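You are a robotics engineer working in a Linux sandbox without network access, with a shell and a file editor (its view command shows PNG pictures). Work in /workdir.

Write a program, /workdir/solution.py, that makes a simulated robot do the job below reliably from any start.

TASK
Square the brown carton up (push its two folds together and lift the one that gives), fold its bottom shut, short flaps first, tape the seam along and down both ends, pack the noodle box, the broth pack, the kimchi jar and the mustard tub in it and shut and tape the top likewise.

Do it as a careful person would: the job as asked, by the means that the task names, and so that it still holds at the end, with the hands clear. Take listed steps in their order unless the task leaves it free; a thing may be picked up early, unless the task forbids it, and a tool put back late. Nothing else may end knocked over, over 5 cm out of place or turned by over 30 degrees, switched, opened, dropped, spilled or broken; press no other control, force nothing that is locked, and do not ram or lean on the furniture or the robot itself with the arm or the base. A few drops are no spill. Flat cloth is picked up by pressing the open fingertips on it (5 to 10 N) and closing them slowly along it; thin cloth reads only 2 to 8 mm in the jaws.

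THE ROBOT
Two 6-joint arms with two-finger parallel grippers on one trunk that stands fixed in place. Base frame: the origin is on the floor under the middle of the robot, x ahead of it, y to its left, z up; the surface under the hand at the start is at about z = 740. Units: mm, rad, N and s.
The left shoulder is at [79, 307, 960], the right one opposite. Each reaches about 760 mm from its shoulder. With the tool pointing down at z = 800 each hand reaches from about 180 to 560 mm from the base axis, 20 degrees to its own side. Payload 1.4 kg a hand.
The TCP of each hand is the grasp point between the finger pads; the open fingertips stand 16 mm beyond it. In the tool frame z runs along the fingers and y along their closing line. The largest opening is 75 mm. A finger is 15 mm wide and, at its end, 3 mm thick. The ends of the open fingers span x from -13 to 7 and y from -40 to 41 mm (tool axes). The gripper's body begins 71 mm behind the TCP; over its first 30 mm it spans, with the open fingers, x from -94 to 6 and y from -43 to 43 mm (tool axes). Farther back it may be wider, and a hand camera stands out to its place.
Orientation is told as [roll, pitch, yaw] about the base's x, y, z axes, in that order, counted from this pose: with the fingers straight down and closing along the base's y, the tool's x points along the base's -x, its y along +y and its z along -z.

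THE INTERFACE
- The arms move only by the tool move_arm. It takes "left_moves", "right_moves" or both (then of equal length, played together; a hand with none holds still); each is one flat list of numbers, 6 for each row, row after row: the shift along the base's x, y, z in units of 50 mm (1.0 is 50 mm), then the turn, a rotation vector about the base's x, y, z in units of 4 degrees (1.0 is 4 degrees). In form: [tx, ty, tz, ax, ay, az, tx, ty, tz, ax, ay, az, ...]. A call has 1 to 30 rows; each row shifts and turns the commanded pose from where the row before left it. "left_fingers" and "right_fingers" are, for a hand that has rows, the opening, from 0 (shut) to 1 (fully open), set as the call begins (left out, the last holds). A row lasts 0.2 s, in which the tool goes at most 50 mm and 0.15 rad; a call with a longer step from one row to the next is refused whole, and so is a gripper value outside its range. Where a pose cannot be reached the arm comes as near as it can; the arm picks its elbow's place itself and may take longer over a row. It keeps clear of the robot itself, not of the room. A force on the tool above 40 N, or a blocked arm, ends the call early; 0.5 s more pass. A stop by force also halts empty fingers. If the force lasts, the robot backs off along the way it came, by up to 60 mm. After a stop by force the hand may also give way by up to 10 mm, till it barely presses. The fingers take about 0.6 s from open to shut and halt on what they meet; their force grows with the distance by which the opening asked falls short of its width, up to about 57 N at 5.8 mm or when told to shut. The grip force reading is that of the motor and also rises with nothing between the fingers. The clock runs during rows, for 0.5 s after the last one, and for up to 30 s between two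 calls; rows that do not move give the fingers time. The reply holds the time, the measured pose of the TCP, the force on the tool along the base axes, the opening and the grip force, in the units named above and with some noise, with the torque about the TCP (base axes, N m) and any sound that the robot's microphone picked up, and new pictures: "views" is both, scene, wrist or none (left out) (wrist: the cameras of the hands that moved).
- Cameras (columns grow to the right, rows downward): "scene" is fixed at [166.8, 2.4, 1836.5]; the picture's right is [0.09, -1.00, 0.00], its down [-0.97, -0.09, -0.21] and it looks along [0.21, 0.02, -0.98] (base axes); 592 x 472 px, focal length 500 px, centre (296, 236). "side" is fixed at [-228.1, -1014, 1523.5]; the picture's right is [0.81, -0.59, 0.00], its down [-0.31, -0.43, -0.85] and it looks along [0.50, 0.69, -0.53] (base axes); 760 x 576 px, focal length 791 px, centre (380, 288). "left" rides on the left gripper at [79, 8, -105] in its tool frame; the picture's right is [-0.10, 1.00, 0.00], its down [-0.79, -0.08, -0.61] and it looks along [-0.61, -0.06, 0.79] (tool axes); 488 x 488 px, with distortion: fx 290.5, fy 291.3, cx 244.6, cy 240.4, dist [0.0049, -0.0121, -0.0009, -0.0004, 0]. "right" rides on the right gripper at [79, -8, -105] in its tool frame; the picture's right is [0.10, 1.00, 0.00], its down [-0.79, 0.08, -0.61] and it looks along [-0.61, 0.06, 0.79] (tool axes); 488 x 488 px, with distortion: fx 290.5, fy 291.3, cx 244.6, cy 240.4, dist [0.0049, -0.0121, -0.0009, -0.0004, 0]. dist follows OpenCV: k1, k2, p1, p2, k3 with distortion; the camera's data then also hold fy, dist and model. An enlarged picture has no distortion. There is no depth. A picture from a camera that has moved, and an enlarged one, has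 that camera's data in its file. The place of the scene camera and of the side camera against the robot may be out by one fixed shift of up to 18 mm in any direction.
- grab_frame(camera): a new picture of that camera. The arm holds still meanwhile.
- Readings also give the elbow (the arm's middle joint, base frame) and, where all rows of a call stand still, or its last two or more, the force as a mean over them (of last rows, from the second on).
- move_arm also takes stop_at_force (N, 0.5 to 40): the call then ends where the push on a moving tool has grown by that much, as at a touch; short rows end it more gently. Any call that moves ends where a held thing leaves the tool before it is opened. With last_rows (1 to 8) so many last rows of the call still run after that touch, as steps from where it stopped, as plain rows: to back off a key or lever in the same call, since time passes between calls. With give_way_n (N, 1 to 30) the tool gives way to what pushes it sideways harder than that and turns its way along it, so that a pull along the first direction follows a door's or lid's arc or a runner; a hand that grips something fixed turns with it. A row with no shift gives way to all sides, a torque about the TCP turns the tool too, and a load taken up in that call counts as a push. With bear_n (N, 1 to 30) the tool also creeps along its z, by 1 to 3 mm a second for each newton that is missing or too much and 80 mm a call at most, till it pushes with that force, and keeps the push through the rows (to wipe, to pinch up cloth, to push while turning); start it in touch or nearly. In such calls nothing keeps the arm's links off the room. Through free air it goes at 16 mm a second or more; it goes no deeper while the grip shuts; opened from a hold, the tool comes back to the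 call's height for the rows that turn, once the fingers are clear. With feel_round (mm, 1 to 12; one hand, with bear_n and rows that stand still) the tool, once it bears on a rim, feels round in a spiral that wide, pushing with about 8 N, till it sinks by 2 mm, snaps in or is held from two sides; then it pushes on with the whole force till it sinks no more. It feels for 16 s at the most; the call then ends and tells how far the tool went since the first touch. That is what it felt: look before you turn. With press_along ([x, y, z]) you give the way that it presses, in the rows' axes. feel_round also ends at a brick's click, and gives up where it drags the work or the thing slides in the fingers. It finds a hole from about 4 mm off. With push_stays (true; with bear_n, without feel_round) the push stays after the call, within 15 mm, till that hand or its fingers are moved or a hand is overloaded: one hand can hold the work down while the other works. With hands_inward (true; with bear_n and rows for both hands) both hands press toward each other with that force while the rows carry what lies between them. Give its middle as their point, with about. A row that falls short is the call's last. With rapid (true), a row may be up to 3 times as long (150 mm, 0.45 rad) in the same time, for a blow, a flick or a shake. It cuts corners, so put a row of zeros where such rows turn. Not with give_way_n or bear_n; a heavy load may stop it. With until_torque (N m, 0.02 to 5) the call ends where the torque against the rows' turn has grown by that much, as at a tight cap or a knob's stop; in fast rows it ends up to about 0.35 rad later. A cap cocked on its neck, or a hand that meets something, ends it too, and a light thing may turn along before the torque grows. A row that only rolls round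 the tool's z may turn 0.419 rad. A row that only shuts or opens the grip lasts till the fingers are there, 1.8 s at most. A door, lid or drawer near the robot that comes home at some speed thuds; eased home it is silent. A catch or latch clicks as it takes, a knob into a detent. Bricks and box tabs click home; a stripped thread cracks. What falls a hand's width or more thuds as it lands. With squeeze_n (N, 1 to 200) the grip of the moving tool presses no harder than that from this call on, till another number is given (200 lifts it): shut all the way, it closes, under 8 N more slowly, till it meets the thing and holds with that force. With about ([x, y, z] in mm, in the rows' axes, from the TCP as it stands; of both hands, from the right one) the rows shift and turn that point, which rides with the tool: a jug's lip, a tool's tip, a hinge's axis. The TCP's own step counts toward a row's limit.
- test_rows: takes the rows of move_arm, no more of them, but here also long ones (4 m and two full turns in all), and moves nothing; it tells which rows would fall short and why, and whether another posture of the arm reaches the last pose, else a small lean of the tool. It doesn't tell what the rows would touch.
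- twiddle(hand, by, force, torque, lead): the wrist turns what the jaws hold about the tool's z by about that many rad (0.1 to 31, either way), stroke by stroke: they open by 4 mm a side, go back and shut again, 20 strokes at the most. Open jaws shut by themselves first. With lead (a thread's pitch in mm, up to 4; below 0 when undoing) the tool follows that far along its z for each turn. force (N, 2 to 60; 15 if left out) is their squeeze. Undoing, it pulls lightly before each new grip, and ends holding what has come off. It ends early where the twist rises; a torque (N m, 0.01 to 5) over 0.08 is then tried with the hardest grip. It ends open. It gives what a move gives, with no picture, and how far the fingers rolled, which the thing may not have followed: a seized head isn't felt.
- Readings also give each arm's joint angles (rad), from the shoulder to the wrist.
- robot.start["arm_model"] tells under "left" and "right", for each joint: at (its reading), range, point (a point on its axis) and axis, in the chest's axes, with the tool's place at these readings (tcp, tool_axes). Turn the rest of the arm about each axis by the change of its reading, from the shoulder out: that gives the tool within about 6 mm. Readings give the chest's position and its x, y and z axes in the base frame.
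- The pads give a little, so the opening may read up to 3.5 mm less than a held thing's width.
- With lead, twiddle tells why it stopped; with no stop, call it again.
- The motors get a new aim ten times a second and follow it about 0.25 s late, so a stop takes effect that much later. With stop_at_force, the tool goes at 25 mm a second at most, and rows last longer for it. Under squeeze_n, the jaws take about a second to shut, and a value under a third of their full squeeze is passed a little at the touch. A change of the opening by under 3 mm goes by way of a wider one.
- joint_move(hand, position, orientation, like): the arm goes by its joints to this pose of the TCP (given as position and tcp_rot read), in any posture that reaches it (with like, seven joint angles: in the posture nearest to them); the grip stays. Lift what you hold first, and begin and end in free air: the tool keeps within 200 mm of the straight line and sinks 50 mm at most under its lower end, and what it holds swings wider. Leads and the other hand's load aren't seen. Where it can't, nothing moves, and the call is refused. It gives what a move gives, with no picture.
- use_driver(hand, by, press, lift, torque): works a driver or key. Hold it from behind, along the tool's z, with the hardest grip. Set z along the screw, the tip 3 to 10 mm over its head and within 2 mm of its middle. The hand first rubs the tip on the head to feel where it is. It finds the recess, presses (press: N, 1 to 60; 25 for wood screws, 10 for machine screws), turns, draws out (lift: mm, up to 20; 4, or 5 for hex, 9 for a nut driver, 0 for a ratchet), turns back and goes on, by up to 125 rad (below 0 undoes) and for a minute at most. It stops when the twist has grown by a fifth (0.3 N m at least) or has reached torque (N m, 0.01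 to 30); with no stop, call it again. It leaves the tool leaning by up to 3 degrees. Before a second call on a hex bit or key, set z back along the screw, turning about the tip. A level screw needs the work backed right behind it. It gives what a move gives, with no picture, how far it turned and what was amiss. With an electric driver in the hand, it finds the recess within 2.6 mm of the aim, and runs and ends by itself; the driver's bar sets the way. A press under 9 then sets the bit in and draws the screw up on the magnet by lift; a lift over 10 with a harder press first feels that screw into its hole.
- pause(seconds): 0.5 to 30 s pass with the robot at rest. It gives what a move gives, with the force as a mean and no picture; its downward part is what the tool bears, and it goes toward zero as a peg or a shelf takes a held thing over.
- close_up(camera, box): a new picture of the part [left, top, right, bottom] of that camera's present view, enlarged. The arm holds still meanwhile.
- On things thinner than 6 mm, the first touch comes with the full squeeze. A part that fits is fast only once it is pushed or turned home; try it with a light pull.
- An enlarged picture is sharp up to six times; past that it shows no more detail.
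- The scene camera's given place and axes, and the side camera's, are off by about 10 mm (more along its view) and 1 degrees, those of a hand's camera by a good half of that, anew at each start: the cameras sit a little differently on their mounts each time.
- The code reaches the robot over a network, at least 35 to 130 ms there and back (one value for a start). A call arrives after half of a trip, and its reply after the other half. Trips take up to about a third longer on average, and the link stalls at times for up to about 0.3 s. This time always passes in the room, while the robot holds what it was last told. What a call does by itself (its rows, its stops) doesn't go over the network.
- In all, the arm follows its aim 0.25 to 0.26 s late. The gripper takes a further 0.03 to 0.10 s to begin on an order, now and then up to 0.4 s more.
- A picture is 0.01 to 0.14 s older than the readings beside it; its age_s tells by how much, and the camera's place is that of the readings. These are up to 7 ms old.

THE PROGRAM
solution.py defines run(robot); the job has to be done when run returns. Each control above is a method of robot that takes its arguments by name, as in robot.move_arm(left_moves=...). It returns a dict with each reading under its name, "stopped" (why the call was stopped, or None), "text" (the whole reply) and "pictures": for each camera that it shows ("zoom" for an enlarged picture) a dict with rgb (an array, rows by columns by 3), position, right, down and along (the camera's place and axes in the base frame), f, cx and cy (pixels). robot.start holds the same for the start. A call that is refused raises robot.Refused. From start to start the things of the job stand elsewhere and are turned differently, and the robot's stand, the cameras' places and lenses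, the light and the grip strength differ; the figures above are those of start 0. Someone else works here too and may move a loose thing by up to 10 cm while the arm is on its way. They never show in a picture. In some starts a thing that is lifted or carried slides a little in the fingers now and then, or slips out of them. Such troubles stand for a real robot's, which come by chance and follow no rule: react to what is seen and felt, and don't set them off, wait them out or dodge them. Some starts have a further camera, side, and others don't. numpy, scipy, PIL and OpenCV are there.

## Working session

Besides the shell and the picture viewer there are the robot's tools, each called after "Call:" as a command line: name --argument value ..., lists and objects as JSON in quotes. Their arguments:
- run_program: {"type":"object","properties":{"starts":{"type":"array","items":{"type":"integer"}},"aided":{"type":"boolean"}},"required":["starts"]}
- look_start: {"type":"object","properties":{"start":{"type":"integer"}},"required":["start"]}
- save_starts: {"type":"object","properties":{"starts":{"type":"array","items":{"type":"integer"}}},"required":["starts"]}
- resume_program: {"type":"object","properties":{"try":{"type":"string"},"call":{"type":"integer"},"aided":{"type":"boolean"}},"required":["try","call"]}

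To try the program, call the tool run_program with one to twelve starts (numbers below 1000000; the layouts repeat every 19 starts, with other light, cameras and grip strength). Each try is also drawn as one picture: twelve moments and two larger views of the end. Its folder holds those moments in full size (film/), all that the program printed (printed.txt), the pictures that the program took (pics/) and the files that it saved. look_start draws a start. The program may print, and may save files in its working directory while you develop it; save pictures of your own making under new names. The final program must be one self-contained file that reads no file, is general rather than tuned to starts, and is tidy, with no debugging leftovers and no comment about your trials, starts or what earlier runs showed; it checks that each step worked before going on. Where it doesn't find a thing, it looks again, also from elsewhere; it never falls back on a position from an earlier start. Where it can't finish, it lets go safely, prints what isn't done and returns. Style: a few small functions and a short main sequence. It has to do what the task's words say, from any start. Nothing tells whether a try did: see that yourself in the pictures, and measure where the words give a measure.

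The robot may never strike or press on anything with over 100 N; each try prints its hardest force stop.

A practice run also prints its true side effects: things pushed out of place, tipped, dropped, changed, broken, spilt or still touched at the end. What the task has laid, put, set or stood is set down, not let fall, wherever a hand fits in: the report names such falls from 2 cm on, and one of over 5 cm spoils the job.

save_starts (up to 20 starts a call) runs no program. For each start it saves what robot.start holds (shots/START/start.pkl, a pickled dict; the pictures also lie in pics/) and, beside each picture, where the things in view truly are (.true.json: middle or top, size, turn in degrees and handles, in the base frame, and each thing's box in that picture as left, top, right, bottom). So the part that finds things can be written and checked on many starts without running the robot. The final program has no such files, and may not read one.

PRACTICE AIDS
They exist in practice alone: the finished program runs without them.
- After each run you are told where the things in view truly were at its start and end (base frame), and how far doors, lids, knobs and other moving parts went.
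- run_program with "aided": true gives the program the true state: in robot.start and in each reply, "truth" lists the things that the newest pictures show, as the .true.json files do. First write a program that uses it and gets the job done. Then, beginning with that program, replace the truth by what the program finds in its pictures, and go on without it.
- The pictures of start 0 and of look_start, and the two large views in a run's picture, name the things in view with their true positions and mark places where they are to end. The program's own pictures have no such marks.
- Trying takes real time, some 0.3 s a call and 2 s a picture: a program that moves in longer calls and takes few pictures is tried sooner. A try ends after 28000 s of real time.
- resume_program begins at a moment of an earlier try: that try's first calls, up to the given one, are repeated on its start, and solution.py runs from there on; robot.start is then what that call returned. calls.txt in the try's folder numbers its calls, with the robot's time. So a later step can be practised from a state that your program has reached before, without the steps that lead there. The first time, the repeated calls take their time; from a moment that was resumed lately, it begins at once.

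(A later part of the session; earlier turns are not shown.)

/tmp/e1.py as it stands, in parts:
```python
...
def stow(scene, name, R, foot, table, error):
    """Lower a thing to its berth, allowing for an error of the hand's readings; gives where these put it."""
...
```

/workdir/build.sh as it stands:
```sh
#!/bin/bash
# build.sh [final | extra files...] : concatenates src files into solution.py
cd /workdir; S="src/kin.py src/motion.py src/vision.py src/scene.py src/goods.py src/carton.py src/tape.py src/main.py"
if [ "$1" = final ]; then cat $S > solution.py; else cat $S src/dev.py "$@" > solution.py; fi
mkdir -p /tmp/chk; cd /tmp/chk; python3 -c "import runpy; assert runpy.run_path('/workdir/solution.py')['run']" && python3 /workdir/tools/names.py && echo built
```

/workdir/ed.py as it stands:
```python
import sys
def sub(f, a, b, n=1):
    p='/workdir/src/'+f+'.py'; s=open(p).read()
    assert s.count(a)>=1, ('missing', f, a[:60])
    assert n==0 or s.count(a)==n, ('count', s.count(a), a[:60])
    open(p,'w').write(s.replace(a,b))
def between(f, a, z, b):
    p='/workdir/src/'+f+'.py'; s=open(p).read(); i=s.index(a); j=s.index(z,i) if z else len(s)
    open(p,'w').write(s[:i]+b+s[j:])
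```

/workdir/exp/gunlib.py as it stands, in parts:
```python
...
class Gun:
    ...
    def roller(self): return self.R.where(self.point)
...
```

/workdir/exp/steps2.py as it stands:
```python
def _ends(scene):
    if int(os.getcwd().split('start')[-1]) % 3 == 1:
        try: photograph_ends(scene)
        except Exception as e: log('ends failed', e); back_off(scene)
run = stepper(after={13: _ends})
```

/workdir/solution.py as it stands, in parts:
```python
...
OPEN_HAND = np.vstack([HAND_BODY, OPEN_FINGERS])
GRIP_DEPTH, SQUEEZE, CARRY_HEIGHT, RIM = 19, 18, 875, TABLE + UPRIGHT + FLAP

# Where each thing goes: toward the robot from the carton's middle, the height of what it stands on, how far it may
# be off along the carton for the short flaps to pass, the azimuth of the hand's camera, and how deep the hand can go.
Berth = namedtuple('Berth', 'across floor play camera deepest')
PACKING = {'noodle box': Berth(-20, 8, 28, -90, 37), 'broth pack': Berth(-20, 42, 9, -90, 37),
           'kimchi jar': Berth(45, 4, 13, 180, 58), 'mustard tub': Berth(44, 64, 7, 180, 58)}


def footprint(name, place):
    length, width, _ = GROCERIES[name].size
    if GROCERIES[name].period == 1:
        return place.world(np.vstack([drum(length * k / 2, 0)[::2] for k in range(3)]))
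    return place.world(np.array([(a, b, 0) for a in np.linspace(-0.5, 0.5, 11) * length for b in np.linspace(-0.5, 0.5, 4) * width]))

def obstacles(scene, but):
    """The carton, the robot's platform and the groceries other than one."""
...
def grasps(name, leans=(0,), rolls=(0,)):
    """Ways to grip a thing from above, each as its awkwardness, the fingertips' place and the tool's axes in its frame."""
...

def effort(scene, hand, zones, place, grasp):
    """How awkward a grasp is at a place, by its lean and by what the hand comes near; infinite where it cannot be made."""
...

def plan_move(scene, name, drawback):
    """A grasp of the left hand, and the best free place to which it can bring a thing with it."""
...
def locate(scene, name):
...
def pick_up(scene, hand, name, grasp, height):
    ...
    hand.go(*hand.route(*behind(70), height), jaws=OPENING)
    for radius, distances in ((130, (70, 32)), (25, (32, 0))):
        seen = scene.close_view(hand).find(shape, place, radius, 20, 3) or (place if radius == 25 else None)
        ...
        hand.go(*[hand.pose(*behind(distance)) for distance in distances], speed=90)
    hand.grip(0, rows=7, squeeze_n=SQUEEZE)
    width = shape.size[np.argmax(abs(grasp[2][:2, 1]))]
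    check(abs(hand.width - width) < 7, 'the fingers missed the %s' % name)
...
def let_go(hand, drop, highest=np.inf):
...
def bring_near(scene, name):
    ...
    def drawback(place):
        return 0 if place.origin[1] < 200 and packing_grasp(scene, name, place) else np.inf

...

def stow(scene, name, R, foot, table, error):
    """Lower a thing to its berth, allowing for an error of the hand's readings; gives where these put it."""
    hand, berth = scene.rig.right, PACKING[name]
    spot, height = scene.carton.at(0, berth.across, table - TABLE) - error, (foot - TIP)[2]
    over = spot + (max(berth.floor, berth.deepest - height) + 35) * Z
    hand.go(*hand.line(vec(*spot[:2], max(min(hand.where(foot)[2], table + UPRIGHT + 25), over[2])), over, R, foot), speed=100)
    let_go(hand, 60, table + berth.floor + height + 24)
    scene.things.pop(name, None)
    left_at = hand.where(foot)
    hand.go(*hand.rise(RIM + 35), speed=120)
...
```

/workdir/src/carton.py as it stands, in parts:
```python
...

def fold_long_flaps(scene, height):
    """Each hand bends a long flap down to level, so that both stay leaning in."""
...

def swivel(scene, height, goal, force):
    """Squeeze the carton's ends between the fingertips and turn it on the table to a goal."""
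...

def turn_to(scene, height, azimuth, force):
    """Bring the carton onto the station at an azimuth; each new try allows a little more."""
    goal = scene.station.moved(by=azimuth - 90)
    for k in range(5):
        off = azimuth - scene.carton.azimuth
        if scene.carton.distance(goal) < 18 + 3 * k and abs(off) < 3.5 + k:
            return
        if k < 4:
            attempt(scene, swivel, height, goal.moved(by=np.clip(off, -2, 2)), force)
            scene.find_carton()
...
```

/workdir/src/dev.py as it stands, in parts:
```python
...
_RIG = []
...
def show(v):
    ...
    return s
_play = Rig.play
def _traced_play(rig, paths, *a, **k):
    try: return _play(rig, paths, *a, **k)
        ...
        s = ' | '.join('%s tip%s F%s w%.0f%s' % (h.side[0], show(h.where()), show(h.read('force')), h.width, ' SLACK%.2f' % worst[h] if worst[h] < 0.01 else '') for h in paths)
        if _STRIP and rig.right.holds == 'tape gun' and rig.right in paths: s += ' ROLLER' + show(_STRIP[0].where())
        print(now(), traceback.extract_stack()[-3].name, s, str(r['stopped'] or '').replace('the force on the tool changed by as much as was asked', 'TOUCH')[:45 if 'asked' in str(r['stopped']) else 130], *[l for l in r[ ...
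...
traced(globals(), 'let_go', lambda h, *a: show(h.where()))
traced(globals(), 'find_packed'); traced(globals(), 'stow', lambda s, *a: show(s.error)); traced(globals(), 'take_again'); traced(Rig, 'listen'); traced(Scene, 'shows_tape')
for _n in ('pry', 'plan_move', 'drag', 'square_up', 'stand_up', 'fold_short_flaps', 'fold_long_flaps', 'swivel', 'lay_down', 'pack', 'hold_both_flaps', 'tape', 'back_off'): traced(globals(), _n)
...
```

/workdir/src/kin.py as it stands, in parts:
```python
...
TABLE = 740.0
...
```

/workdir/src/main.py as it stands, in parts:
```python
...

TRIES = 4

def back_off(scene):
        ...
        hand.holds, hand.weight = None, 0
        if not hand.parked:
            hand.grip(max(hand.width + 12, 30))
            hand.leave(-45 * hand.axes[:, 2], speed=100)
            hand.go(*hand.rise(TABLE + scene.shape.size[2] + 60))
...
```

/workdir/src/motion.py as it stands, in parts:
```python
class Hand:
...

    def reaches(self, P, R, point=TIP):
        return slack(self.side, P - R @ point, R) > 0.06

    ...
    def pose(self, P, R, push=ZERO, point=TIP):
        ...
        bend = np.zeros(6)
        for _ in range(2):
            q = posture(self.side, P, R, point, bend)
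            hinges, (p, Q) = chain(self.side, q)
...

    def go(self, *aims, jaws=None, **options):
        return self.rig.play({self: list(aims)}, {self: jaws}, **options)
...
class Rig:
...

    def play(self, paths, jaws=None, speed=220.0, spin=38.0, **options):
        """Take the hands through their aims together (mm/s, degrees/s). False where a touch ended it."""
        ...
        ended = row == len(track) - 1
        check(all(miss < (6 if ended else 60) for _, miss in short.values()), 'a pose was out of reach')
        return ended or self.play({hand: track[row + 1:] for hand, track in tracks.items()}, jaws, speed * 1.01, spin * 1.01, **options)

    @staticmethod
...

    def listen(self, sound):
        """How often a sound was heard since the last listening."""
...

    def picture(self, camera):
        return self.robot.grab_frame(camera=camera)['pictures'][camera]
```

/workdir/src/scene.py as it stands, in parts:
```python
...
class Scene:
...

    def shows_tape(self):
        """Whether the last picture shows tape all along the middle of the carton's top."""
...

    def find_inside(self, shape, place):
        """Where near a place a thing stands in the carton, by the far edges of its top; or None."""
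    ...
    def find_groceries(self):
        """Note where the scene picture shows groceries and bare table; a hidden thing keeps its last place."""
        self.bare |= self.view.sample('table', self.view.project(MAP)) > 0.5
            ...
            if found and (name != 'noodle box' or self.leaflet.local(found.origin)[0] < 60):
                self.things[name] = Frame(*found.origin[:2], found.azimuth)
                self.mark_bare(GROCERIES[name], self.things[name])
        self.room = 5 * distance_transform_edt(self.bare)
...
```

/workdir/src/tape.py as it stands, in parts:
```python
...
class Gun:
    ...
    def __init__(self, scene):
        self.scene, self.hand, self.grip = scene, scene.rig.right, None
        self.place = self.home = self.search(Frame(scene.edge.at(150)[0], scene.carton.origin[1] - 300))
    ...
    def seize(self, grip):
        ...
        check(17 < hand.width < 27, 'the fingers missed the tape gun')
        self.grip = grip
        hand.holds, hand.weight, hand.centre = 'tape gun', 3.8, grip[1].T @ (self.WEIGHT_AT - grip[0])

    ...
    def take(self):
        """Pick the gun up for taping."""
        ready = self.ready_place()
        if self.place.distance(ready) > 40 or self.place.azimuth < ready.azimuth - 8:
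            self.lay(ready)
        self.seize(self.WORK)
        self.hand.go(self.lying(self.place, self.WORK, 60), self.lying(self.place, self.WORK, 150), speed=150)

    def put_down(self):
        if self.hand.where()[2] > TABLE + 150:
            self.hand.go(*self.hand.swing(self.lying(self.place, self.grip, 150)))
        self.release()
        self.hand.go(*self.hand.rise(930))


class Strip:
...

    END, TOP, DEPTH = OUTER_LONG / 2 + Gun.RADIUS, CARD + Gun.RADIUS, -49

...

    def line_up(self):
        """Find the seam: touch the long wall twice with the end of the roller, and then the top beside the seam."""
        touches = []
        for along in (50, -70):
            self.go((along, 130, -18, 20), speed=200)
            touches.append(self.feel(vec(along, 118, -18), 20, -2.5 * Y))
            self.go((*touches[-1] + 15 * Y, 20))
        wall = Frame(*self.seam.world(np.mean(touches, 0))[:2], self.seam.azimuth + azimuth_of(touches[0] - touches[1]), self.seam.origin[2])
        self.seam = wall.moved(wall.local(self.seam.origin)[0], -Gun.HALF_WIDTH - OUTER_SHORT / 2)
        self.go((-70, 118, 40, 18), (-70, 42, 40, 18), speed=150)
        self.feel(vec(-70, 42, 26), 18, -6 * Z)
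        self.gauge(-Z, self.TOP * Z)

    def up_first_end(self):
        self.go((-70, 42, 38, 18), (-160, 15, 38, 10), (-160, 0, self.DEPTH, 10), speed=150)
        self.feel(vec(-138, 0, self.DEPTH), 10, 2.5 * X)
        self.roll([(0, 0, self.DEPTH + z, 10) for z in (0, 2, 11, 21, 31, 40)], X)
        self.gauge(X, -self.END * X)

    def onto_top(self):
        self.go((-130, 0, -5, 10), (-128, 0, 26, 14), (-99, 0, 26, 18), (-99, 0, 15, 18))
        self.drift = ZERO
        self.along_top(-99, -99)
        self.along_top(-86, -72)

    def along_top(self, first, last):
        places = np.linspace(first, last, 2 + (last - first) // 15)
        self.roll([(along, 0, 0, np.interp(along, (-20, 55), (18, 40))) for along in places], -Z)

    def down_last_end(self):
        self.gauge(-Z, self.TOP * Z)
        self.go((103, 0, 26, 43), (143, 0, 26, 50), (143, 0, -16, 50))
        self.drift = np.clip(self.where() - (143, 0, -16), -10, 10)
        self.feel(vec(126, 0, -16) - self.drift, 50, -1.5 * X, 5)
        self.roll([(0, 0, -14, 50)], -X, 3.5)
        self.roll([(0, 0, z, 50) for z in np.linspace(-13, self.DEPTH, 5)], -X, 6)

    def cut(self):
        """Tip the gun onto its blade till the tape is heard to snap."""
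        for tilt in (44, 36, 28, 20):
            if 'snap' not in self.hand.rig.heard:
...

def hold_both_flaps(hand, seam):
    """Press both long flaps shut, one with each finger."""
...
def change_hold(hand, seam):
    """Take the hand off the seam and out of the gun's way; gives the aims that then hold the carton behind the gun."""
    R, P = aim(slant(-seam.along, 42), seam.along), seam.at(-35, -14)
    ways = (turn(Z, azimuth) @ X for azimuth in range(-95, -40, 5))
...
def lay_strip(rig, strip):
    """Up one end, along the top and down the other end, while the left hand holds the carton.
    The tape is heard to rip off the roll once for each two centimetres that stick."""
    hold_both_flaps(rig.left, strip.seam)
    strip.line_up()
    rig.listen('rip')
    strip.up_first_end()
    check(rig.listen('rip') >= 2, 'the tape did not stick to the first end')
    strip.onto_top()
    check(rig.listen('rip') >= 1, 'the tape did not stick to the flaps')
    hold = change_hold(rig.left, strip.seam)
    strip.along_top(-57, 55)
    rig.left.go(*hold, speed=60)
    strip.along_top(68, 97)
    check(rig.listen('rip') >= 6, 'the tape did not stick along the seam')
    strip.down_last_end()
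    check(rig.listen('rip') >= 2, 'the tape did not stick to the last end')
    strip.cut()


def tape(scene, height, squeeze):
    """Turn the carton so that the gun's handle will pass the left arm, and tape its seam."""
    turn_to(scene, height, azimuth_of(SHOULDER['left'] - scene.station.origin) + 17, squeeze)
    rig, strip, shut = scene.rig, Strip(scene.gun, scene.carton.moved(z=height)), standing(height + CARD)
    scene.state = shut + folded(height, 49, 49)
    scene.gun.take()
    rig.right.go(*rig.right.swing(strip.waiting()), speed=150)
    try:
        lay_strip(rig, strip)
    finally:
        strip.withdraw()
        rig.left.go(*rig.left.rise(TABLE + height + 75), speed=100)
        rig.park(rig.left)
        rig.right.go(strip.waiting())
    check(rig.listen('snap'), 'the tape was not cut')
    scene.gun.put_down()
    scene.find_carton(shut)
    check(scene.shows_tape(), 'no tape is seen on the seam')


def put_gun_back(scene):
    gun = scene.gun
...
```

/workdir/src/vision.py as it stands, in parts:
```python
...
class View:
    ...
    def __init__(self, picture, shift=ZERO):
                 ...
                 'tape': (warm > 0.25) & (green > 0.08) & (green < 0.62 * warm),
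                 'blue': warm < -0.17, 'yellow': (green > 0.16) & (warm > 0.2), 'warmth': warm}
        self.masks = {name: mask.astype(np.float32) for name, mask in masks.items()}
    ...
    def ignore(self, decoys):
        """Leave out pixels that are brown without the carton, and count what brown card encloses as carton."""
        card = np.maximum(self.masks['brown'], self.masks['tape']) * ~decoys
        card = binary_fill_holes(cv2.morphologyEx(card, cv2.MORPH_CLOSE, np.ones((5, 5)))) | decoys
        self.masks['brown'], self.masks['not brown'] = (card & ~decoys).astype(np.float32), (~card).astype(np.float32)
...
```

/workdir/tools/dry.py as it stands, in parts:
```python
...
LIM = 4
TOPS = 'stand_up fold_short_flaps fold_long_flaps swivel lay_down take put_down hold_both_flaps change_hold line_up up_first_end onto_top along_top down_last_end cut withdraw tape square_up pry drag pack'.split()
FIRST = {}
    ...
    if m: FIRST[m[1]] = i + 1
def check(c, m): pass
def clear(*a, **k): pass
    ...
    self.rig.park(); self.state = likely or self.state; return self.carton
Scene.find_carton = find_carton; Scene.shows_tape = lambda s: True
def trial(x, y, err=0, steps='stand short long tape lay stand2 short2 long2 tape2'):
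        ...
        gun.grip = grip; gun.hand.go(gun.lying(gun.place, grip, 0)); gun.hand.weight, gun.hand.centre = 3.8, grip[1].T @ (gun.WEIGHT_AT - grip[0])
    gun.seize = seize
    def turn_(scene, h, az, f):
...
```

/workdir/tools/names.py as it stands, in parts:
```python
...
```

```bash
cd /workdir && cp -r src old/src_070 && python3 - <<'E'
exec(open('/workdir/ed.py').read())
sub('vision', """        \"\"\"Leave out pixels that are brown without the carton, and count what brown card encloses as carton.\"\"\"
        card = np.maximum(self.masks['brown'], self.masks['tape']) * ~decoys
""", """        \"\"\"Leave out pixels that are brown without the carton; count glare between card, and all that card encloses, as carton.\"\"\"
        card = np.maximum(self.masks['brown'], self.masks['tape']) * ~decoys
        glare = cv2.morphologyEx(card, cv2.MORPH_CLOSE, np.ones((35, 35))) * (1 - self.masks['table']) * self.masks['light']
        card = np.maximum(card, glare)
""")
sub('vision', "'warmth': warm}", "'lightness': light}")
between('scene', "    def shows_tape(self):", "    def find_inside", '''    def is_shut(self):
        """Whether the last picture shows the carton's top as one even face, without a dark gap."""
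        light = self.view.sample('lightness', self.view.project(self.carton.moved(z=self.shape.size[2]).world(grid(90, 50, 10))[None]))
        return np.ptp(np.percentile(light, (3, 97))) < 0.8

''')
E
cat > /tmp/g2.py <<'E'
exec(open('/workdir/tools/boxset.py').read())
S=boxset('069_*')+boxset('070_*'); dec={}
import collections
R=collections.defaultdict(list)
for e in S:
    if not e['box']: continue
    if e['run'] not in dec:
        sc=Scene.__new__(Scene); sc.view=view_for(dict(e,pic=e['first'])); f=sc.view.find(FLAT,Frame(400,-200,90),300); sc.carton=Frame(*f.origin[:2],f.azimuth); sc.find_decoys(); dec[e['run']]=sc.decoys
    h=e['h'] or 190
    if h not in (190,119,262,236,164,157): continue
    v=view_for(e); v.ignore(dec[e['run']])
    sc=Scene.__new__(Scene); sc.view=v; sc.carton=e['box']
    state={190:standing(190.5),119:standing(119),262:standing(262),236:folded(187,49,49),164:folded(115.5,49,49),157:lying(UPTURNED if e['step']<3 else UPRIGHT)}[h]
    m,sc.shape,sc.carton=sc.match_carton(state)
    light = v.sample('lightness', v.project(sc.carton.moved(z=h).world(grid(90, 50, 10))[None]))
    old=float(e['misfit'].split()[0]) if e['misfit'] else -1
    p=np.ptp(np.percentile(light,(3,97)))
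    R[(e['step'],h)].append(p)
    if (abs(m-old)>0.7 or sc.carton.distance(e['box'])>4): print(e['run'][-11:],e['step'],e['t'],h,'old',e['misfit'],'new %.1f moved %.0f %.0f ptp %.2f'%(m,sc.carton.distance(e['box']),sc.carton.azimuth-e['box'].azimuth,p))
for k in sorted(R): print(k,np.round(sorted(R[k]),1).tolist()[::max(1,len(R[k])//14)], round(max(R[k]),1))
E
time python3 /tmp/g2.py
```

```text
069_start21 3 270 262 old 2.3  new 6.2 moved 2 -0 ptp 2.68
069_start21 5 464 190 old 3.4 3.8  new 3.2 moved 5 2 ptp 0.29
069_start22 2 204 262 old 2.4 9.8  new 3.2 moved 6 -3 ptp 1.92
069_start22 3 233 262 old 1.8  new 5.8 moved 1 -1 ptp 2.58
069_start22 12 874 190 old 2.1  new 6.2 moved 13 -2 ptp 1.96
069_start26 3 225 262 old 1.4  new 3.9 moved 3 -1 ptp 2.51
069_start26 6 463 190 old 4.0 1.4  new 1.4 moved 1 0 ptp 2.34
069_start26 6 566 190 old 4.2 1.9  new 1.9 moved 2 -1 ptp 2.17
069_start28 3 234 262 old 1.4  new 2.9 moved 4 1 ptp 2.57
069_start28 5 429 190 old None new 1.7 moved 11 7 ptp 0.28
069_start29 3 264 262 old 1.5  new 4.7 moved 2 -1 ptp 2.56
069_start29 5 310 236 old 3.3  new 2.9 moved 4 1 ptp 2.68
069_start29 5 352 236 old 4.7  new 3.4 moved 4 -0 ptp 2.65
069_start29 5 374 236 old 4.8  new 3.6 moved 1 -0 ptp 2.67
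069_start31 1 183 157 old 1.4 13.2  new 2.9 moved 1 0 ptp 0.13
069_start31 3 238 262 old 1.5  new 4.2 moved 3 -1 ptp 2.54
069_start31 6 639 190 old 4.9 3.0  new 3.0 moved 1 -0 ptp 2.12
070_start21 3 265 262 old 2.2  new 6.2 moved 3 -1 ptp 2.65
070_start25 2 157 262 old 2.3 15.8  new 2.4 moved 7 1 ptp 1.86
070_start25 3 186 262 old 1.8  new 4.8 moved 2 1 ptp 2.60
070_start25 4 209 236 old 1.7  new 3.4 moved 2 0 ptp 2.51
070_start25 5 253 236 old 1.5  new 2.6 moved 1 -1 ptp 2.63
070_start25 5 397 190 old 2.4  new 3.6 moved 1 -0 ptp 0.30
070_start25 6 420 190 old 2.2  new 3.2 moved 0 -0 ptp 0.28
070_start25 6 438 190 old 2.4  new 3.4 moved 1 0 ptp 0.29
070_start25 6 482 190 old 2.9 6.2  new 4.0 moved 1 0 ptp 2.26
070_start25 7 513 190 old 2.9  new 4.0 moved 0 0 ptp 2.15
070_start25 7 572 190 old None new 16.7 moved 216 -24 ptp 2.27
070_start26 3 222 262 old 1.8  new 4.3 moved 3 -2 ptp 2.55
070_start26 11 876 190 old 1.7  new 4.1 moved 0 -0 ptp 2.14
070_start28 3 231 262 old 1.6  new 3.1 moved 4 1 ptp 2.65
070_start28 5 424 190 old 8.5  new 1.3 moved 1 -1 ptp 0.28
070_start28 5 426 190 old 8.5 8.5  new 1.3 moved 1 0 ptp 0.28
070_start28 5 448 190 old None new 1.3 moved 10 -6 ptp 0.29
070_start28 5 450 190 old None new 1.3 moved 10 -6 ptp 0.29
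070_start29 3 223 262 old 1.3  new 4.7 moved 3 -0 ptp 2.55
070_start31 1 181 157 old 1.4 13.2  new 2.2 moved 1 0 ptp 0.12
070_start31 3 237 262 old 1.5  new 4.1 moved 1 -0 ptp 2.52
070_start32 3 222 262 old 1.4  new 2.6 moved 3 -0 ptp 2.41
070_start32 5 418 190 old 7.2  new 1.2 moved 1 -0 ptp 0.40
070_start32 5 440 190 old 7.3  new 1.7 moved 0 0 ptp 0.42
070_start32 5 564 190 old 8.2  new 2.1 moved 1 0 ptp 0.42
070_start32 5 566 190 old 8.2  new 1.9 moved 1 0 ptp 0.42
070_start32 5 691 190 old None new 2.5 moved 8 2 ptp 0.42
070_start32 5 694 190 old None new 2.4 moved 8 2 ptp 0.42
070_start33 2 164 262 old 1.3 10.5  new 3.1 moved 2 -0 ptp 1.99
070_start33 3 193 262 old 1.8  new 5.6 moved 2 -1 ptp 2.43
070_start33 4 217 236 old 5.4  new 7.0 moved 2 0 ptp 2.45
070_start33 5 240 236 old 1.6  new 2.4 moved 1 -0 ptp 2.49
070_start33 5 376 190 old 5.0  new 6.2 moved 1 0 ptp 2.46
070_start33 5 725 190 old 4.4  new 5.1 moved 0 -0 ptp 2.44
070_start34 2 192 262 old 1.9 5.0  new 1.8 moved 4 -4 ptp 1.85
070_start34 3 221 262 old 1.5  new 4.1 moved 1 0 ptp 2.25
070_start34 6 774 157 old 3.0 1.7  new 1.9 moved 1 -1 ptp 0.06
070_start34 8 970 190 old 1.8  new 3.6 moved 1 -0 ptp 2.34
070_start34 9 997 190 old 1.8  new 3.7 moved 1 -1 ptp 2.35
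070_start34 9 1022 190 old 1.8  new 3.6 moved 1 -0 ptp 2.33
070_start34 9 1024 190 old 1.8  new 2.9 moved 1 -0 ptp 2.31
070_start34 9 1049 190 old 1.8  new 2.9 moved 1 -0 ptp 2.35
070_start34 9 1074 190 old 1.8  new 2.8 moved 1 -0 ptp 2.38
070_start34 9 1076 190 old 1.8  new 3.6 moved 1 -0 ptp 2.35
070_start34 9 1102 190 old 1.8  new 3.6 moved 1 -0 ptp 2.34
070_start34 9 1127 190 old 1.8  new 3.7 moved 1 -0 ptp 2.35
070_start34 9 1129 190 old 1.8  new 3.6 moved 1 -0 ptp 2.30
070_start34 9 1154 190 old 1.8  new 3.5 moved 1 -0 ptp 2.31
070_start34 9 1179 190 old 1.8  new 3.6 moved 1 -0 ptp 2.34
070_start34 9 1181 190 old 1.8  new 2.9 moved 1 -0 ptp 2.34
070_start35 1 179 157 old 0.7 14.9  new 1.7 moved 0 0 ptp 0.13
070_start35 3 235 262 old 1.1  new 2.5 moved 2 -1 ptp 2.50
070_start35 6 488 157 old 1.3 2.9  new 2.3 moved 1 1 ptp 0.13
070_start35 6 513 190 old 1.7 3.4  new 2.6 moved 1 -1 ptp 1.43
070_start35 7 544 190 old 1.8  new 2.6 moved 1 -1 ptp 1.42
070_start35 7 565 190 old 1.7  new 2.6 moved 0 -2 ptp 1.42
070_start35 7 585 190 old 1.7  new 2.6 moved 1 -1 ptp 1.42
070_start35 7 605 190 old 1.7  new 2.6 moved 0 -2 ptp 1.42
070_start38 1 248 157 old 0.9 15.2  new 0.9 moved 11 -0 ptp 0.13
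070_start38 3 304 262 old 2.1  new 3.4 moved 2 -2 ptp 2.47
070_start39 3 290 262 old 1.0  new 2.4 moved 2 -0 ptp 2.47
(1, 157) [0.1, 0.1, 0.1, 0.1, 0.1, 0.1, 0.1, 0.1, 0.1, 0.1, 0.1, 0.1, 0.1, 0.1, 0.1, 0.1, 0.2, 0.2] 0.2
(2, 262) [1.7, 1.8, 1.8, 1.8, 1.9, 1.9, 2.0, 2.0, 2.0, 2.0, 2.0, 2.0, 2.0, 2.1, 2.1, 2.1, 2.1, 2.1] 2.1
(3, 262) [2.2, 2.4, 2.4, 2.5, 2.5, 2.5, 2.5, 2.5, 2.5, 2.5, 2.5, 2.6, 2.6, 2.6, 2.6, 2.6, 2.7, 2.7] 2.7
(4, 236) [2.4, 2.4, 2.5, 2.5, 2.5, 2.5, 2.5, 2.5, 2.5, 2.6, 2.6, 2.6, 2.7, 2.7, 2.7, 2.7, 2.7, 2.7] 2.7
(5, 190) [0.1, 0.2, 0.2, 0.3, 0.3, 0.3, 0.3, 0.3, 0.3, 0.3, 0.3, 0.3, 0.4, 0.4, 2.4, 2.4, 2.5] 2.5
(5, 236) [0.3, 0.3, 2.3, 2.4, 2.4, 2.4, 2.4, 2.4, 2.5, 2.5, 2.5, 2.5, 2.6, 2.6, 2.6, 2.6, 2.6, 2.6, 2.7, 2.7, 2.7, 2.7, 2.7, 2.7, 2.7] 2.7
(6, 157) [0.1, 0.1, 0.1, 0.1, 0.1, 0.1, 0.1, 0.1, 0.1, 0.1] 0.1
(6, 190) [0.3, 0.3, 0.3, 0.3, 0.3, 0.3, 0.3, 0.3, 0.3, 0.3, 0.3, 0.3, 0.3, 0.3, 1.4, 2.1, 2.1, 2.1, 2.1, 2.1, 2.2, 2.2, 2.3, 2.3, 2.3, 2.3, 2.3] 2.3
(7, 190) [0.2, 1.4, 1.4, 1.4, 1.4, 2.1, 2.1, 2.1, 2.1, 2.1, 2.1, 2.1, 2.1, 2.1, 2.1, 2.1, 2.1, 2.1, 2.1, 2.1, 2.1, 2.2, 2.2, 2.3, 2.3, 2.5, 2.7] 2.7
(8, 190) [0.2, 0.2, 0.2, 0.2, 0.2, 0.2, 0.2, 2.1, 2.3, 2.3, 2.3, 2.4, 2.4, 2.6, 2.6, 2.7, 2.7, 2.7] 2.7
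(9, 190) [2.3, 2.3, 2.3, 2.3, 2.3, 2.3, 2.3, 2.3, 2.3, 2.3, 2.4, 2.4, 2.5, 2.6, 2.6, 2.6, 2.6, 2.6, 2.7, 2.7] 2.7
(10, 190) [2.5, 2.5, 2.5, 2.5, 2.6, 2.7] 2.7
(11, 190) [2.1, 2.6, 2.6, 2.6, 2.6] 2.6
(12, 190) [2.0, 2.6, 2.7, 2.7] 2.7
(13, 119) [0.3] 0.3
(14, 119) [0.3] 0.3
real	0m42.653s
user	0m42.372s
sys	0m0.272s
```

```bash
cd /workdir && python3 - <<'E'
exec(open('/workdir/ed.py').read())
sub('vision', """        glare = cv2.morphologyEx(card, cv2.MORPH_CLOSE, np.ones((35, 35))) * (1 - self.masks['table']) * self.masks['light']
        card = np.maximum(card, glare)
""", """        faces = cv2.morphologyEx(card, cv2.MORPH_OPEN, np.ones((15, 15)))
        card = np.maximum(card, cv2.morphologyEx(faces, cv2.MORPH_CLOSE, np.ones((35, 35))) * (1 - self.masks['table']) * self.masks['light'])
""")
E
python3 /tmp/g2.py | grep -v "^(" | awk '{k=$1" "$2; if (c[k]++<1) print}'
```

```text
069_start21 3 270 262 old 2.3  new 6.2 moved 2 -0 ptp 2.68
069_start21 5 464 190 old 3.4 3.8  new 3.4 moved 4 2 ptp 0.29
069_start21 6 488 190 old 3.4  new 3.3 moved 5 1 ptp 0.31
069_start22 3 233 262 old 1.8  new 4.6 moved 1 -1 ptp 2.60
069_start22 12 874 190 old 2.1  new 5.9 moved 13 -1 ptp 1.98
069_start26 3 225 262 old 1.4  new 4.0 moved 3 -1 ptp 2.51
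069_start26 6 463 190 old 4.0 1.4  new 1.4 moved 1 0 ptp 2.33
069_start28 3 234 262 old 1.4  new 2.8 moved 3 0 ptp 2.57
069_start28 5 429 190 old None new 2.0 moved 10 8 ptp 0.28
069_start29 3 264 262 old 1.5  new 4.9 moved 2 -1 ptp 2.55
069_start31 3 238 262 old 1.5  new 3.9 moved 1 -0 ptp 2.55
069_start31 6 639 190 old 4.9 3.0  new 3.0 moved 1 -0 ptp 2.13
070_start21 3 265 262 old 2.2  new 6.1 moved 2 0 ptp 2.60
070_start25 3 186 262 old 1.8  new 3.8 moved 1 0 ptp 2.57
070_start25 7 572 190 old None new 16.7 moved 215 -24 ptp 2.27
070_start26 3 222 262 old 1.8  new 4.3 moved 3 -2 ptp 2.54
070_start26 11 876 190 old 1.7  new 4.2 moved 2 -1 ptp 2.30
070_start28 3 231 262 old 1.6  new 3.1 moved 4 1 ptp 2.65
070_start28 5 424 190 old 8.5  new 1.6 moved 0 0 ptp 0.28
070_start29 3 223 262 old 1.3  new 4.7 moved 3 -0 ptp 2.55
070_start31 3 237 262 old 1.5  new 4.0 moved 4 0 ptp 2.50
070_start32 3 222 262 old 1.4  new 2.7 moved 2 -0 ptp 2.41
070_start32 5 418 190 old 7.2  new 2.0 moved 0 -0 ptp 0.40
070_start33 3 193 262 old 1.8  new 4.0 moved 3 -1 ptp 2.43
070_start34 1 165 157 old 1.6 16.4  new 1.7 moved 11 0 ptp 0.13
070_start34 3 221 262 old 1.5  new 3.7 moved 3 1 ptp 2.28
070_start34 6 774 157 old 3.0 1.7  new 1.7 moved 0 -0 ptp 0.07
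070_start35 3 235 262 old 1.1  new 2.7 moved 2 -1 ptp 2.49
070_start38 1 248 157 old 0.9 15.2  new 0.9 moved 11 -0 ptp 0.13
070_start38 3 304 262 old 2.1  new 3.4 moved 2 -2 ptp 2.47
070_start39 3 290 262 old 1.0  new 2.4 moved 2 -0 ptp 2.46
```

```bash
cd /workdir && python3 - <<'E'
exec(open('/workdir/ed.py').read())
# ---- motion
sub('motion', "def play(self, paths, jaws=None, speed=220.0, spin=38.0, **options):", "def play(self, paths, jaws=None, speed=220.0, spin=38.0, patience=8, **options):")
sub('motion', """        check(all(miss < (6 if ended else 60) for _, miss in short.values()), 'a pose was out of reach')
        return ended or self.play({hand: track[row + 1:] for hand, track in tracks.items()}, jaws, speed * 1.01, spin * 1.01, **options)
""", """        check(all(miss < (6 if ended else 60) and patience for _, miss in short.values()), 'a pose was out of reach')
        rest = {hand: track[row + 1:] for hand, track in tracks.items()}
        return ended or self.play(rest, jaws, speed * 1.01, spin * 1.01, patience - bool(short), **options)
""")
sub('motion', """    def go(self, *aims, jaws=None, **options):""", """    def relax(self):
        \"\"\"Stop pushing.\"\"\"
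        self.go(self.pose(self.where(), self.axes), speed=100)

    def go(self, *aims, jaws=None, **options):""")
# ---- scene
sub('scene', """                self.things[name] = Frame(*found.origin[:2], found.azimuth)
                self.mark_bare""", """                self.things[name] = Frame(*found.origin[:2], (last if last and last.distance(found) < 18 else found).azimuth)
                self.mark_bare""")
sub('scene', "a hidden thing keeps its last place.", "a hidden thing keeps its last place, an unmoved one its azimuth.")
# ---- goods
between('goods', "# Where each thing goes", "def footprint", '''# Where each thing goes: toward the robot from the carton's middle, the height of what it stands on, how far it may
# be off along the carton for the short flaps to pass, and the azimuth of the hand's camera. Then the fingertips' way in,
# along the carton and above the table: the hand is nearly as long as the carton, so each of its ends enters by a sidestep.
Berth = namedtuple('Berth', 'across floor play camera way')
PACKING = {'noodle box': Berth(-20, 8, 28, -90, [(0, 155), (-16, 135), (-16, 105), (14, 98), (14, 58), (0, 55)]),
           'broth pack': Berth(-20, 42, 9, -90, [(0, 180), (-16, 145), (-16, 110), (0, 108)]),
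           'kimchi jar': Berth(45, 4, 13, 180, [(0, 180), (0, 93)]),
           'mustard tub': Berth(44, 64, 7, 180, [(0, 160), (0, 120)])}


''')
between('goods', "def effort(", "def plan_move", '''def effort(scene, hand, zones, place, grasp, margin=0):
    """How awkward a grasp is at a place, by its lean and by what the hand comes near; infinite where it cannot be made."""
    awkward, P, R = grasp[0], place.world(grasp[1]), place.axes @ grasp[2]
    if not hand.reaches(P, R, margin=margin):
        return np.inf
    points = P + (OPEN_HAND - TIP) @ R.T
    gap = min(points[:, 2].min() - TABLE, *[zone.gap(points) - margin for zone in zones])
    behind = (scene.leaflet.local(points) @ vec(1, 0, -0.45)).max()
    return np.inf if gap < 3 else awkward + max(15 - gap, 0) / 2 + np.clip(behind + 15, 0, 50) / 5


def packing_grasp(scene, name, place, margin=0):
    """The best upright grasp of the right hand that suits the thing's place in the carton, or None."""
    zones, choices = obstacles(scene, name), grasps(name)[1::2] if name == 'broth pack' else grasps(name)
    costs = [effort(scene, scene.rig.right, zones, place, grasp, margin) for grasp in choices]
    return choices[np.argmin(costs)] if min(costs) < 6 else None


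''')
sub('motion', """    def reaches(self, P, R, point=TIP):
        return slack(self.side, P - R @ point, R) > 0.06""", """    def reaches(self, P, R, point=TIP, margin=0):
        return slack(self.side, P - R @ point, R) > 0.06 + margin / 150""")
between('goods', "    for radius, distances in", "    hand.grip(0, rows=7, squeeze_n=SQUEEZE)\n    width", '''    for radius, leeway, distances in ((130, 35, (70, 32)), (30, 15, (32, 0))):
        seen = scene.close_view(hand).find(shape, place, radius, 20, 3)
        scene.things[name] = seen and Frame(*seen.origin[:2], seen.azimuth)
        check(seen and seen.distance(place) < leeway and abs(seen.azimuth - place.azimuth) < 20, 'the %s is not where it was' % name)
        place = Frame(*seen.origin[:2], seen.azimuth, np.clip(seen.origin[2], TABLE - 1, TABLE + 10))
        hand.go(*[hand.pose(*behind(distance)) for distance in distances], speed=90)
''')
sub('goods', "return 0 if place.origin[1] < 200 and packing_grasp(scene, name, place) else np.inf", "return 0 if place.origin[1] < 200 and packing_grasp(scene, name, place, 8) else np.inf")
between('goods', "def stow(", "    scene.things.pop(name, None)\n    left_at", '''def stow(scene, name, R, foot, table, error):
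    """Lower a thing to its berth, allowing for an error of the hand's readings; gives where these put it."""
    hand, berth = scene.rig.right, PACKING[name]
    way = [scene.carton.at(along, berth.across, table - TABLE + z) - error for along, z in berth.way]
    way = [P for P in way[:-1] if P[2] < hand.where()[2] + 15] + way[-1:]
    hand.go(*[hand.pose(P, hand.leaned(P, R)) for P in way], speed=80)
    standing = table + berth.floor + (foot - TIP)[2]
    let_go(hand, hand.where()[2] - standing + 25, standing + 24)
''')
sub('goods', """    for _ in range(2):
        if not packing_grasp(scene, name, locate(scene, name)):""", """    turn_to(scene, UPRIGHT, 90, 9, leeway=4)
    for _ in range(2):
        if not packing_grasp(scene, name, locate(scene, name)):""")
# ---- carton
between('carton', "def fold_long_flaps", "def swivel", '''def bend_long_flaps(scene, height, first=None):
    """Each hand bends a long flap down to level: both at once, or one first, which then holds the carton."""
    rig, top = scene.rig, scene.carton.moved(z=height)
    steps = (-7, 56), (0, 56, 3), (15, 55, 6), (42, 50, 6), (48, 30, 6), (46, 8, 7)

    def on_flap(hand, inward, above, force=0, away=0):
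        out, deg = -hand.sign * top.across, azimuth_of((above, max(inward + 7, 0)))
        P = top.at(z=above) + (SHORT / 2 - inward) * out + away * (top.along if hand.sign > 0 else Z / 3)
        if hand.sign > 0:
            z = slant(-top.along, np.interp(deg, (0, 90), (64, 50)), out, np.interp(deg, (0, 60), (3, -10)))
        else:
            z = slant(-out, np.interp(deg, (0, 60), (38, 50)))
        return hand.pose(P, aim(z, top.across), -force * (cos(deg) * out + sin(deg) * Z))

    rig.gather(on_flap, (-35, 70, 0, 150), 0, OPENING)
    rig.both(on_flap, (-30, 56), speed=150)
    if first:
        first.go(*[on_flap(first, *step) for step in (*steps, (46, 4, 20))], speed=60)
    rig.play({hand: [on_flap(hand, *step) for step in steps] for hand in rig.hands if hand is not first}, speed=60)
    rig.pause(3)
    highest = max(top.local(hand.where())[2] for hand in rig.hands)
    rig.both(on_flap, (40, 30, 2), (25, 55), (5, 100), (0, 100, 0, 100), speed=100)
    check(highest < 22, 'a long flap would not go down')


def fold_long_flaps(scene, height):
    """Bend both long flaps so that they stay leaning in. One that does not give shoves the carton instead."""
    first = None
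    for _ in range(3):
        before = scene.carton
        bend_long_flaps(scene, height, first)
        shove = before.local(scene.find_carton(folded(height, 49, 49)).origin)[1]
        if abs(shove) < 20:
            return
        first = scene.rig.right if shove > 0 else scene.rig.left
    raise Failed('a long flap would not give')


''')
sub('carton', """def turn_to(scene, height, azimuth, force):""", """def turn_to(scene, height, azimuth, force, leeway=0):""")
sub('carton', """    for k in range(5):
        off = azimuth - scene.carton.azimuth""", """    for k in range(leeway, leeway + 5):
        off = azimuth - scene.carton.azimuth""")
sub('carton', "        if k < 4:\n", "        if k < leeway + 4:\n")
sub('carton', "scene.shows_tape()", "scene.is_shut()")
# ---- tape
sub('tape', """        ready = self.ready_place()
        if self.place.distance(ready) > 40 or self.place.azimuth < ready.azimuth - 8:
            self.lay(ready)
""", """        ready = self.ready_place()
        if self.place.distance(ready) < 40:
            self.sight(self.WORK, 75)
        if self.place.distance(ready) > 40 or not -8 < self.place.azimuth - ready.azimuth < 25:
            self.lay(ready)
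""")
sub('tape', "self.scene, self.hand, self.grip = scene, scene.rig.right, None", "self.scene, self.hand, self.grip, self.strip = scene, scene.rig.right, None, None")
sub('tape', """    def put_down(self):
        if self.hand.where()[2] > TABLE + 150:
            self.hand.go(*self.hand.swing(self.lying(self.place, self.grip, 150)))
""", """    def put_down(self):
        \"\"\"Take the gun away from the strip that it was laying, if any, and lay it in its place.\"\"\"
        if self.strip:
            self.hand.go(self.strip.waiting())
            self.hand.go(*self.hand.swing(self.lying(self.place, self.grip, 150)))
""")
sub('tape', "CARD + Gun.RADIUS, -49", "CARD + Gun.RADIUS, -54")
between('tape', "    def line_up(self):", "def hold_both_flaps", '''    def line_up(self):
        """Find the seam: touch the top beside it, and then the long wall twice with the end of the roller."""
        self.go((-40, 42, 75, 18), (-40, 42, 42, 18), speed=180)
        self.feel(vec(-40, 42, 28), 18, -6 * Z)
        self.gauge(-Z, self.TOP * Z)
        self.go((-40, 42, 35, 18), (0, 130, 35, 20), speed=180)
        touches = []
        for along in (60, -75):
            self.go((along, 130, -18, 20), speed=200)
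            touches.append(self.feel(vec(along, 118, -18), 20, -2.5 * Y, 4))
            self.go((*touches[-1] + 15 * Y, 20))
        wall = Frame(*self.seam.world(np.mean(touches, 0))[:2], self.seam.azimuth + azimuth_of(touches[0] - touches[1]), self.seam.origin[2])
        self.seam = wall.moved(wall.local(self.seam.origin)[0], -Gun.HALF_WIDTH - OUTER_SHORT / 2)

    def stick(self, heights, tilt, inward, force):
        """Roll over an end wall till enough tape has stuck, if need be again a little to either side."""
        rips = 0
        for sidestep in (9, -18, 0):
            self.roll([(0, 0, z, tilt) for z in heights], inward, force)
            rips += self.hand.rig.listen('rip')
            if rips >= 2:
                return
            here, self.seam = self.where() - self.drift - 5 * inward, self.seam.moved(b=sidestep)
            self.go((*here, tilt), (*here[:2], heights[0] - self.drift[2], tilt))
        raise Failed('the tape did not stick to an end wall')

    def up_first_end(self):
        self.go((-165, 115, -18, 12), (-165, 0, self.DEPTH, 10), speed=150)
        self.feel(vec(-140, 0, self.DEPTH), 10, 2.5 * X)
        self.stick([self.DEPTH, *np.linspace(self.DEPTH + 2, -9, 5)], 10, X, 6.5)
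        self.gauge(X, -self.END * X)

    def onto_top(self):
        self.go((-130, 0, -5, 10), (-128, 0, 26, 14), (-99, 0, 26, 18), (-99, 0, 15, 18))
        self.drift = ZERO
        self.along_top(-99, -99)
        self.along_top(-86, -72)

    def along_top(self, first, last):
        places = np.linspace(first, last, 2 + (last - first) // 15)
        self.roll([(along, 0, 0, np.interp(along, (-30, 55), (18, 46))) for along in places], -Z)

    def down_last_end(self):
        self.gauge(-Z, self.TOP * Z)
        self.go((103, 0, 26, 47), (143, 0, 26, 50), (143, 0, -16, 50))
        self.drift = np.clip(self.where() - (143, 0, -16), -10, 10)
        self.feel(vec(126, 0, -16) - self.drift, 50, -1.5 * X, 5)
        self.roll([(0, 0, -14, 50)], -X, 3.5)
        self.stick(np.linspace(-13, self.DEPTH, 5), 50, -X, 6)

    def cut(self):
        """Tip the gun onto its blade till the tape is heard to snap."""
        for tilt in (44, 36, 28, 20):
            if 'snap' not in self.hand.rig.heard:
                self.roll([(0, 0, self.DEPTH, tilt)], -X, 4)

    def withdraw(self):
        """Take the gun off whichever face it is on, and up."""
        place = self.where()
        off = place + 18 * unit(np.r_[place[:2] * (abs(place[:2]) > (100, 80)), 1])
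        self.go((*off, self.tilt), (*off[:2], max(off[2], 30), self.tilt), (*place[:2], max(off[2], 70), min(self.tilt, 35)), speed=100)


''')
sub('tape', "seam.at(-35, -14)", "seam.at(-35, -36)")
between('tape', "    rig.listen('rip')\n    strip.up_first_end()", "def put_gun_back", '''    rig.listen('rip')
    strip.up_first_end()
    strip.onto_top()
    check(rig.listen('rip') >= 1, 'the tape did not stick to the flaps')
    hold = change_hold(rig.left, strip.seam)
    strip.along_top(-57, 55)
    rig.left.go(*hold, speed=60)
    strip.along_top(68, 97)
    check(rig.listen('rip') >= 6, 'the tape did not stick along the seam')
    strip.down_last_end()
    strip.cut()


def tape(scene, height, squeeze):
    """Turn the carton so that the gun's handle will pass the left arm, and tape its seam."""
    turn_to(scene, height, azimuth_of(SHOULDER['left'] - scene.station.origin) + 17, squeeze)
    rig, gun, shut = scene.rig, scene.gun, standing(height + CARD)
    scene.state = shut + folded(height, 49, 49)
    gun.take()
    gun.strip = strip = Strip(gun, scene.carton.moved(z=height))
    rig.right.go(*rig.right.swing(strip.waiting()), speed=150)
    try:
        lay_strip(rig, strip)
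    finally:
        strip.withdraw()
        rig.left.relax()
        rig.left.go(*rig.left.rise(TABLE + height + 75), speed=100)
        rig.park(rig.left)
    check(rig.listen('snap'), 'the tape was not cut')
    gun.put_down()
    scene.find_carton(shut)
    check(scene.is_shut(), 'the flaps did not stay shut')


''')
sub('tape', """        self.grip = grip
""", """        self.grip, self.strip = grip, None
""")
sub('main', "TRIES = 4", "TRIES = 5")
sub('main', """        if not hand.parked:
            hand.grip(""", """        if not hand.parked:
            hand.relax()
            hand.grip(""")
sub('dev', "traced(Scene, 'shows_tape')", "traced(Scene, 'is_shut')")
sub('dev', "s += ' ROLLER' + show(_STRIP[0].where())", "s += ' ROLLER' + show(_STRIP[0].where()) + true_roller()")
sub('dev', "_play = Rig.play\n", '''def true_roller():
    T = _RIG[0].robot.seen; g = T.get('red tape gun'); hand = _RIG[0].right
    if not g or 'front wall' not in T or 'back wall' not in T or not g.get('handles'): return ''
    c = (vec(*T['front wall']['centre']) + T['back wall']['centre']) / 2; d = vec(*T['back wall']['centre']) - T['front wall']['centre']
    box = Frame(*c[:2], azimuth_of(d) + 90, c[2] + 56).facing(_STRIP[0].seam.azimuth)
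    H = vec(*g['handles'][0]); G = hand.axes @ Gun.WORK[1].T
    G = Rotation.from_rotvec(np.cross(unit(G @ vec(93.7, 17.6, 0)), unit(vec(*g['centre']) - H))).as_matrix() @ G
    return ' T' + show(box.local(H + G @ vec(234, -35, 0)))
_play = Rig.play
''')
E
./build.sh exp/steps2.py; grep -n "rig.listen\|def listen" -A0 src/tape.py
```

```text
built
158:            rips += self.hand.rig.listen('rip')
--
225:    rig.listen('rip')
--
228:    check(rig.listen('rip') >= 1, 'the tape did not stick to the flaps')
--
233:    check(rig.listen('rip') >= 6, 'the tape did not stick along the seam')
--
253:    check(rig.listen('snap'), 'the tape was not cut')
```

```bash
cd /workdir && python3 - <<'E'
exec(open('/workdir/ed.py').read())
between('tape', "        self.go((-40, 42, 75, 18)", "        wall = Frame(", '''        self.go((-72, 42, 75, 18), (-72, 42, 42, 18), speed=180)
        self.feel(vec(-72, 42, 28), 18, -6 * Z)
        self.gauge(-Z, self.TOP * Z)
        self.go((-72, 42, 35, 18), (-72, 132, 35, 20), speed=180)
        touches = []
        for along in (-72, 55):
            self.go((along, 132, -18, 20), speed=200)
            touches.append(self.feel(vec(along, 118, -18), 20, -2.5 * Y, 4))
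            self.go((*touches[-1] + 20 * Y, 20))
''')
sub('tape', "azimuth_of(touches[0] - touches[1])", "azimuth_of(touches[1] - touches[0])")
sub('tape', "self.go((-165, 115, -18, 12), (-165, 0, self.DEPTH, 10), speed=150)", "self.go((-165, 125, -18, 12), (-165, 0, self.DEPTH, 10), speed=180)")
sub('tape', "self.drift - 5 * inward", "self.drift - 8 * inward")
sub('tape', "rips += self.hand.rig.listen('rip')", "rips += self.rips()")
sub('tape', """    def stick(self,""", '''    def rips(self):
        """The tape is heard to rip off the roll once for each two centimetres that stick."""
        heard = self.hand.rig.listen()
        check('snap' not in heard, 'the tape tore')
        return heard.count('rip')

    def stick(self,''')
sub('tape', """while the left hand holds the carton.
    The tape is heard to rip off the roll once for each two centimetres that stick.\"\"\"""", """while the left hand holds the carton.\"\"\"""")
sub('tape', "    rig.listen('rip')\n", "    rig.listen()\n")
sub('tape', "check(rig.listen('rip') >=", "check(strip.rips() >=", 2)
sub('tape', "check(rig.listen('snap'),", "check('snap' in rig.listen(),")
between('motion', "    def listen(self, sound):", "    def picture", '''    def listen(self):
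        """The sounds heard since the last listening."""
        heard, self.heard = self.heard, []
        return heard

''')
sub('dev', "traced(Rig, 'listen')", "traced(Strip, 'rips'); traced(globals(), 'bend_long_flaps')")
E
./build.sh exp/steps2.py && sed -i "s/Scene.shows_tape = lambda s: True/Scene.is_shut = lambda s: True/; s/^TOPS = 'stand_up/TOPS = 'bend_long_flaps stow stick stand_up/" tools/dry.py && python3 tools/dry.py 2>&1 | cut -c1-330
```

```text
built
Traceback (most recent call last):
  File "/workdir/tools/dry.py", line 72, in <module>
    for e in (-4, 4): trial(x, y, e)
                      ~~~~~^^^^^^^^^
  File "/workdir/tools/dry.py", line 67, in trial
    WORST.clear(); todo[s]()
                   ~~~~~~~^^
  File "/workdir/tools/dry.py", line 63, in <lambda>
    todo = dict(stand=lambda: stand_up(sc, UPTURNED), short=lambda: fold_short_flaps(sc, UPTURNED), long=lambda: fold_long_flaps(sc, UPTURNED), tape=lambda: tape(sc, UPTURNED, 6),
                                                                                                                                                             ~~~~^^^^^^^^^^^^^^^^^
  File "sol", line 1510, in tape
  File "sol", line 1337, in take
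  File "sol", line 1288, in sight
  File "sol", line 633, in close_view
  File "sol", line 398, in picture
AttributeError: 'Robot' object has no attribute 'grab_frame'
```

```bash
cd /workdir && sed -i "s/    gun.seize = seize/    gun.seize = seize; gun.sight = lambda *a: 0; gun.strip = None/; s/^def check(c, m): pass/def check(c, m): pass\nStrip.rips = lambda s: 9/" tools/dry.py && python3 tools/dry.py 2>&1 | cut -c1-330
```

```text
(370, -190, -4) 141
  short   fold_short_flaps:11 r 10° J6; fold_short_flaps:12 r 6° J6; fold_short_flaps:15 r 12° J4
  tape    tape:7 r 8° J4; put_down:3 r 9° J4
  short2  fold_short_flaps:11 r 9° J6; fold_short_flaps:12 r 6° J6; fold_short_flaps:15 r 7° J6
  tape2   tape:7 r 8° J4; put_down:3 r 9° J4
(370, -190, 4) 141
  short   fold_short_flaps:11 r 10° J6; fold_short_flaps:12 r 6° J6; fold_short_flaps:15 r 12° J4
  tape    tape:7 r 12° J4; put_down:3 r 12° J4
  short2  fold_short_flaps:11 r 9° J6; fold_short_flaps:12 r 6° J6; fold_short_flaps:15 r 7° J6
  tape2   tape:7 r 12° J4; along_top:2 r 5° J3; down_last_end:1 r 5° J4; stick:4 r 5° J3; put_down:3 r 12° J4
(400, -170, -4) 145
  short   fold_short_flaps:11 r 6° J4; fold_short_flaps:15 r 9° J4
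  short2  fold_short_flaps:11 r 5° J6
(400, -170, 4) 145
  short   fold_short_flaps:11 r 6° J4; fold_short_flaps:15 r 9° J4
  tape    swivel:14 r 5° J4; tape:7 r 7° J4; put_down:3 r 7° J4
  lay     swivel:12 r 5° J4
  short2  fold_short_flaps:11 r 5° J6
  tape2   tape:7 r 7° J4; along_top:2 r 6° J4; down_last_end:1 r 8° J4; put_down:3 r 7° J4
(430, -147, -4) 149
  short   fold_short_flaps:15 r 6° J4
  long    bend_long_flaps:15 l 5° J3
  tape    swivel:14 r 5° J3
  lay     swivel:12 r 5° J3
  tape2   down_last_end:1 r 4° J4
(430, -147, 4) 149
  short   fold_short_flaps:15 r 6° J4
  long    bend_long_flaps:15 l 5° J3
  tape    swivel:14 r 8° J4
  lay     swivel:12 r 8° J4
  tape2   along_top:2 r 8° J4; down_last_end:1 r 9° J4
(400, -100, -4) 149

(400, -100, 4) 149
  tape2   down_last_end:1 r 5° J4
[20, 21]
```

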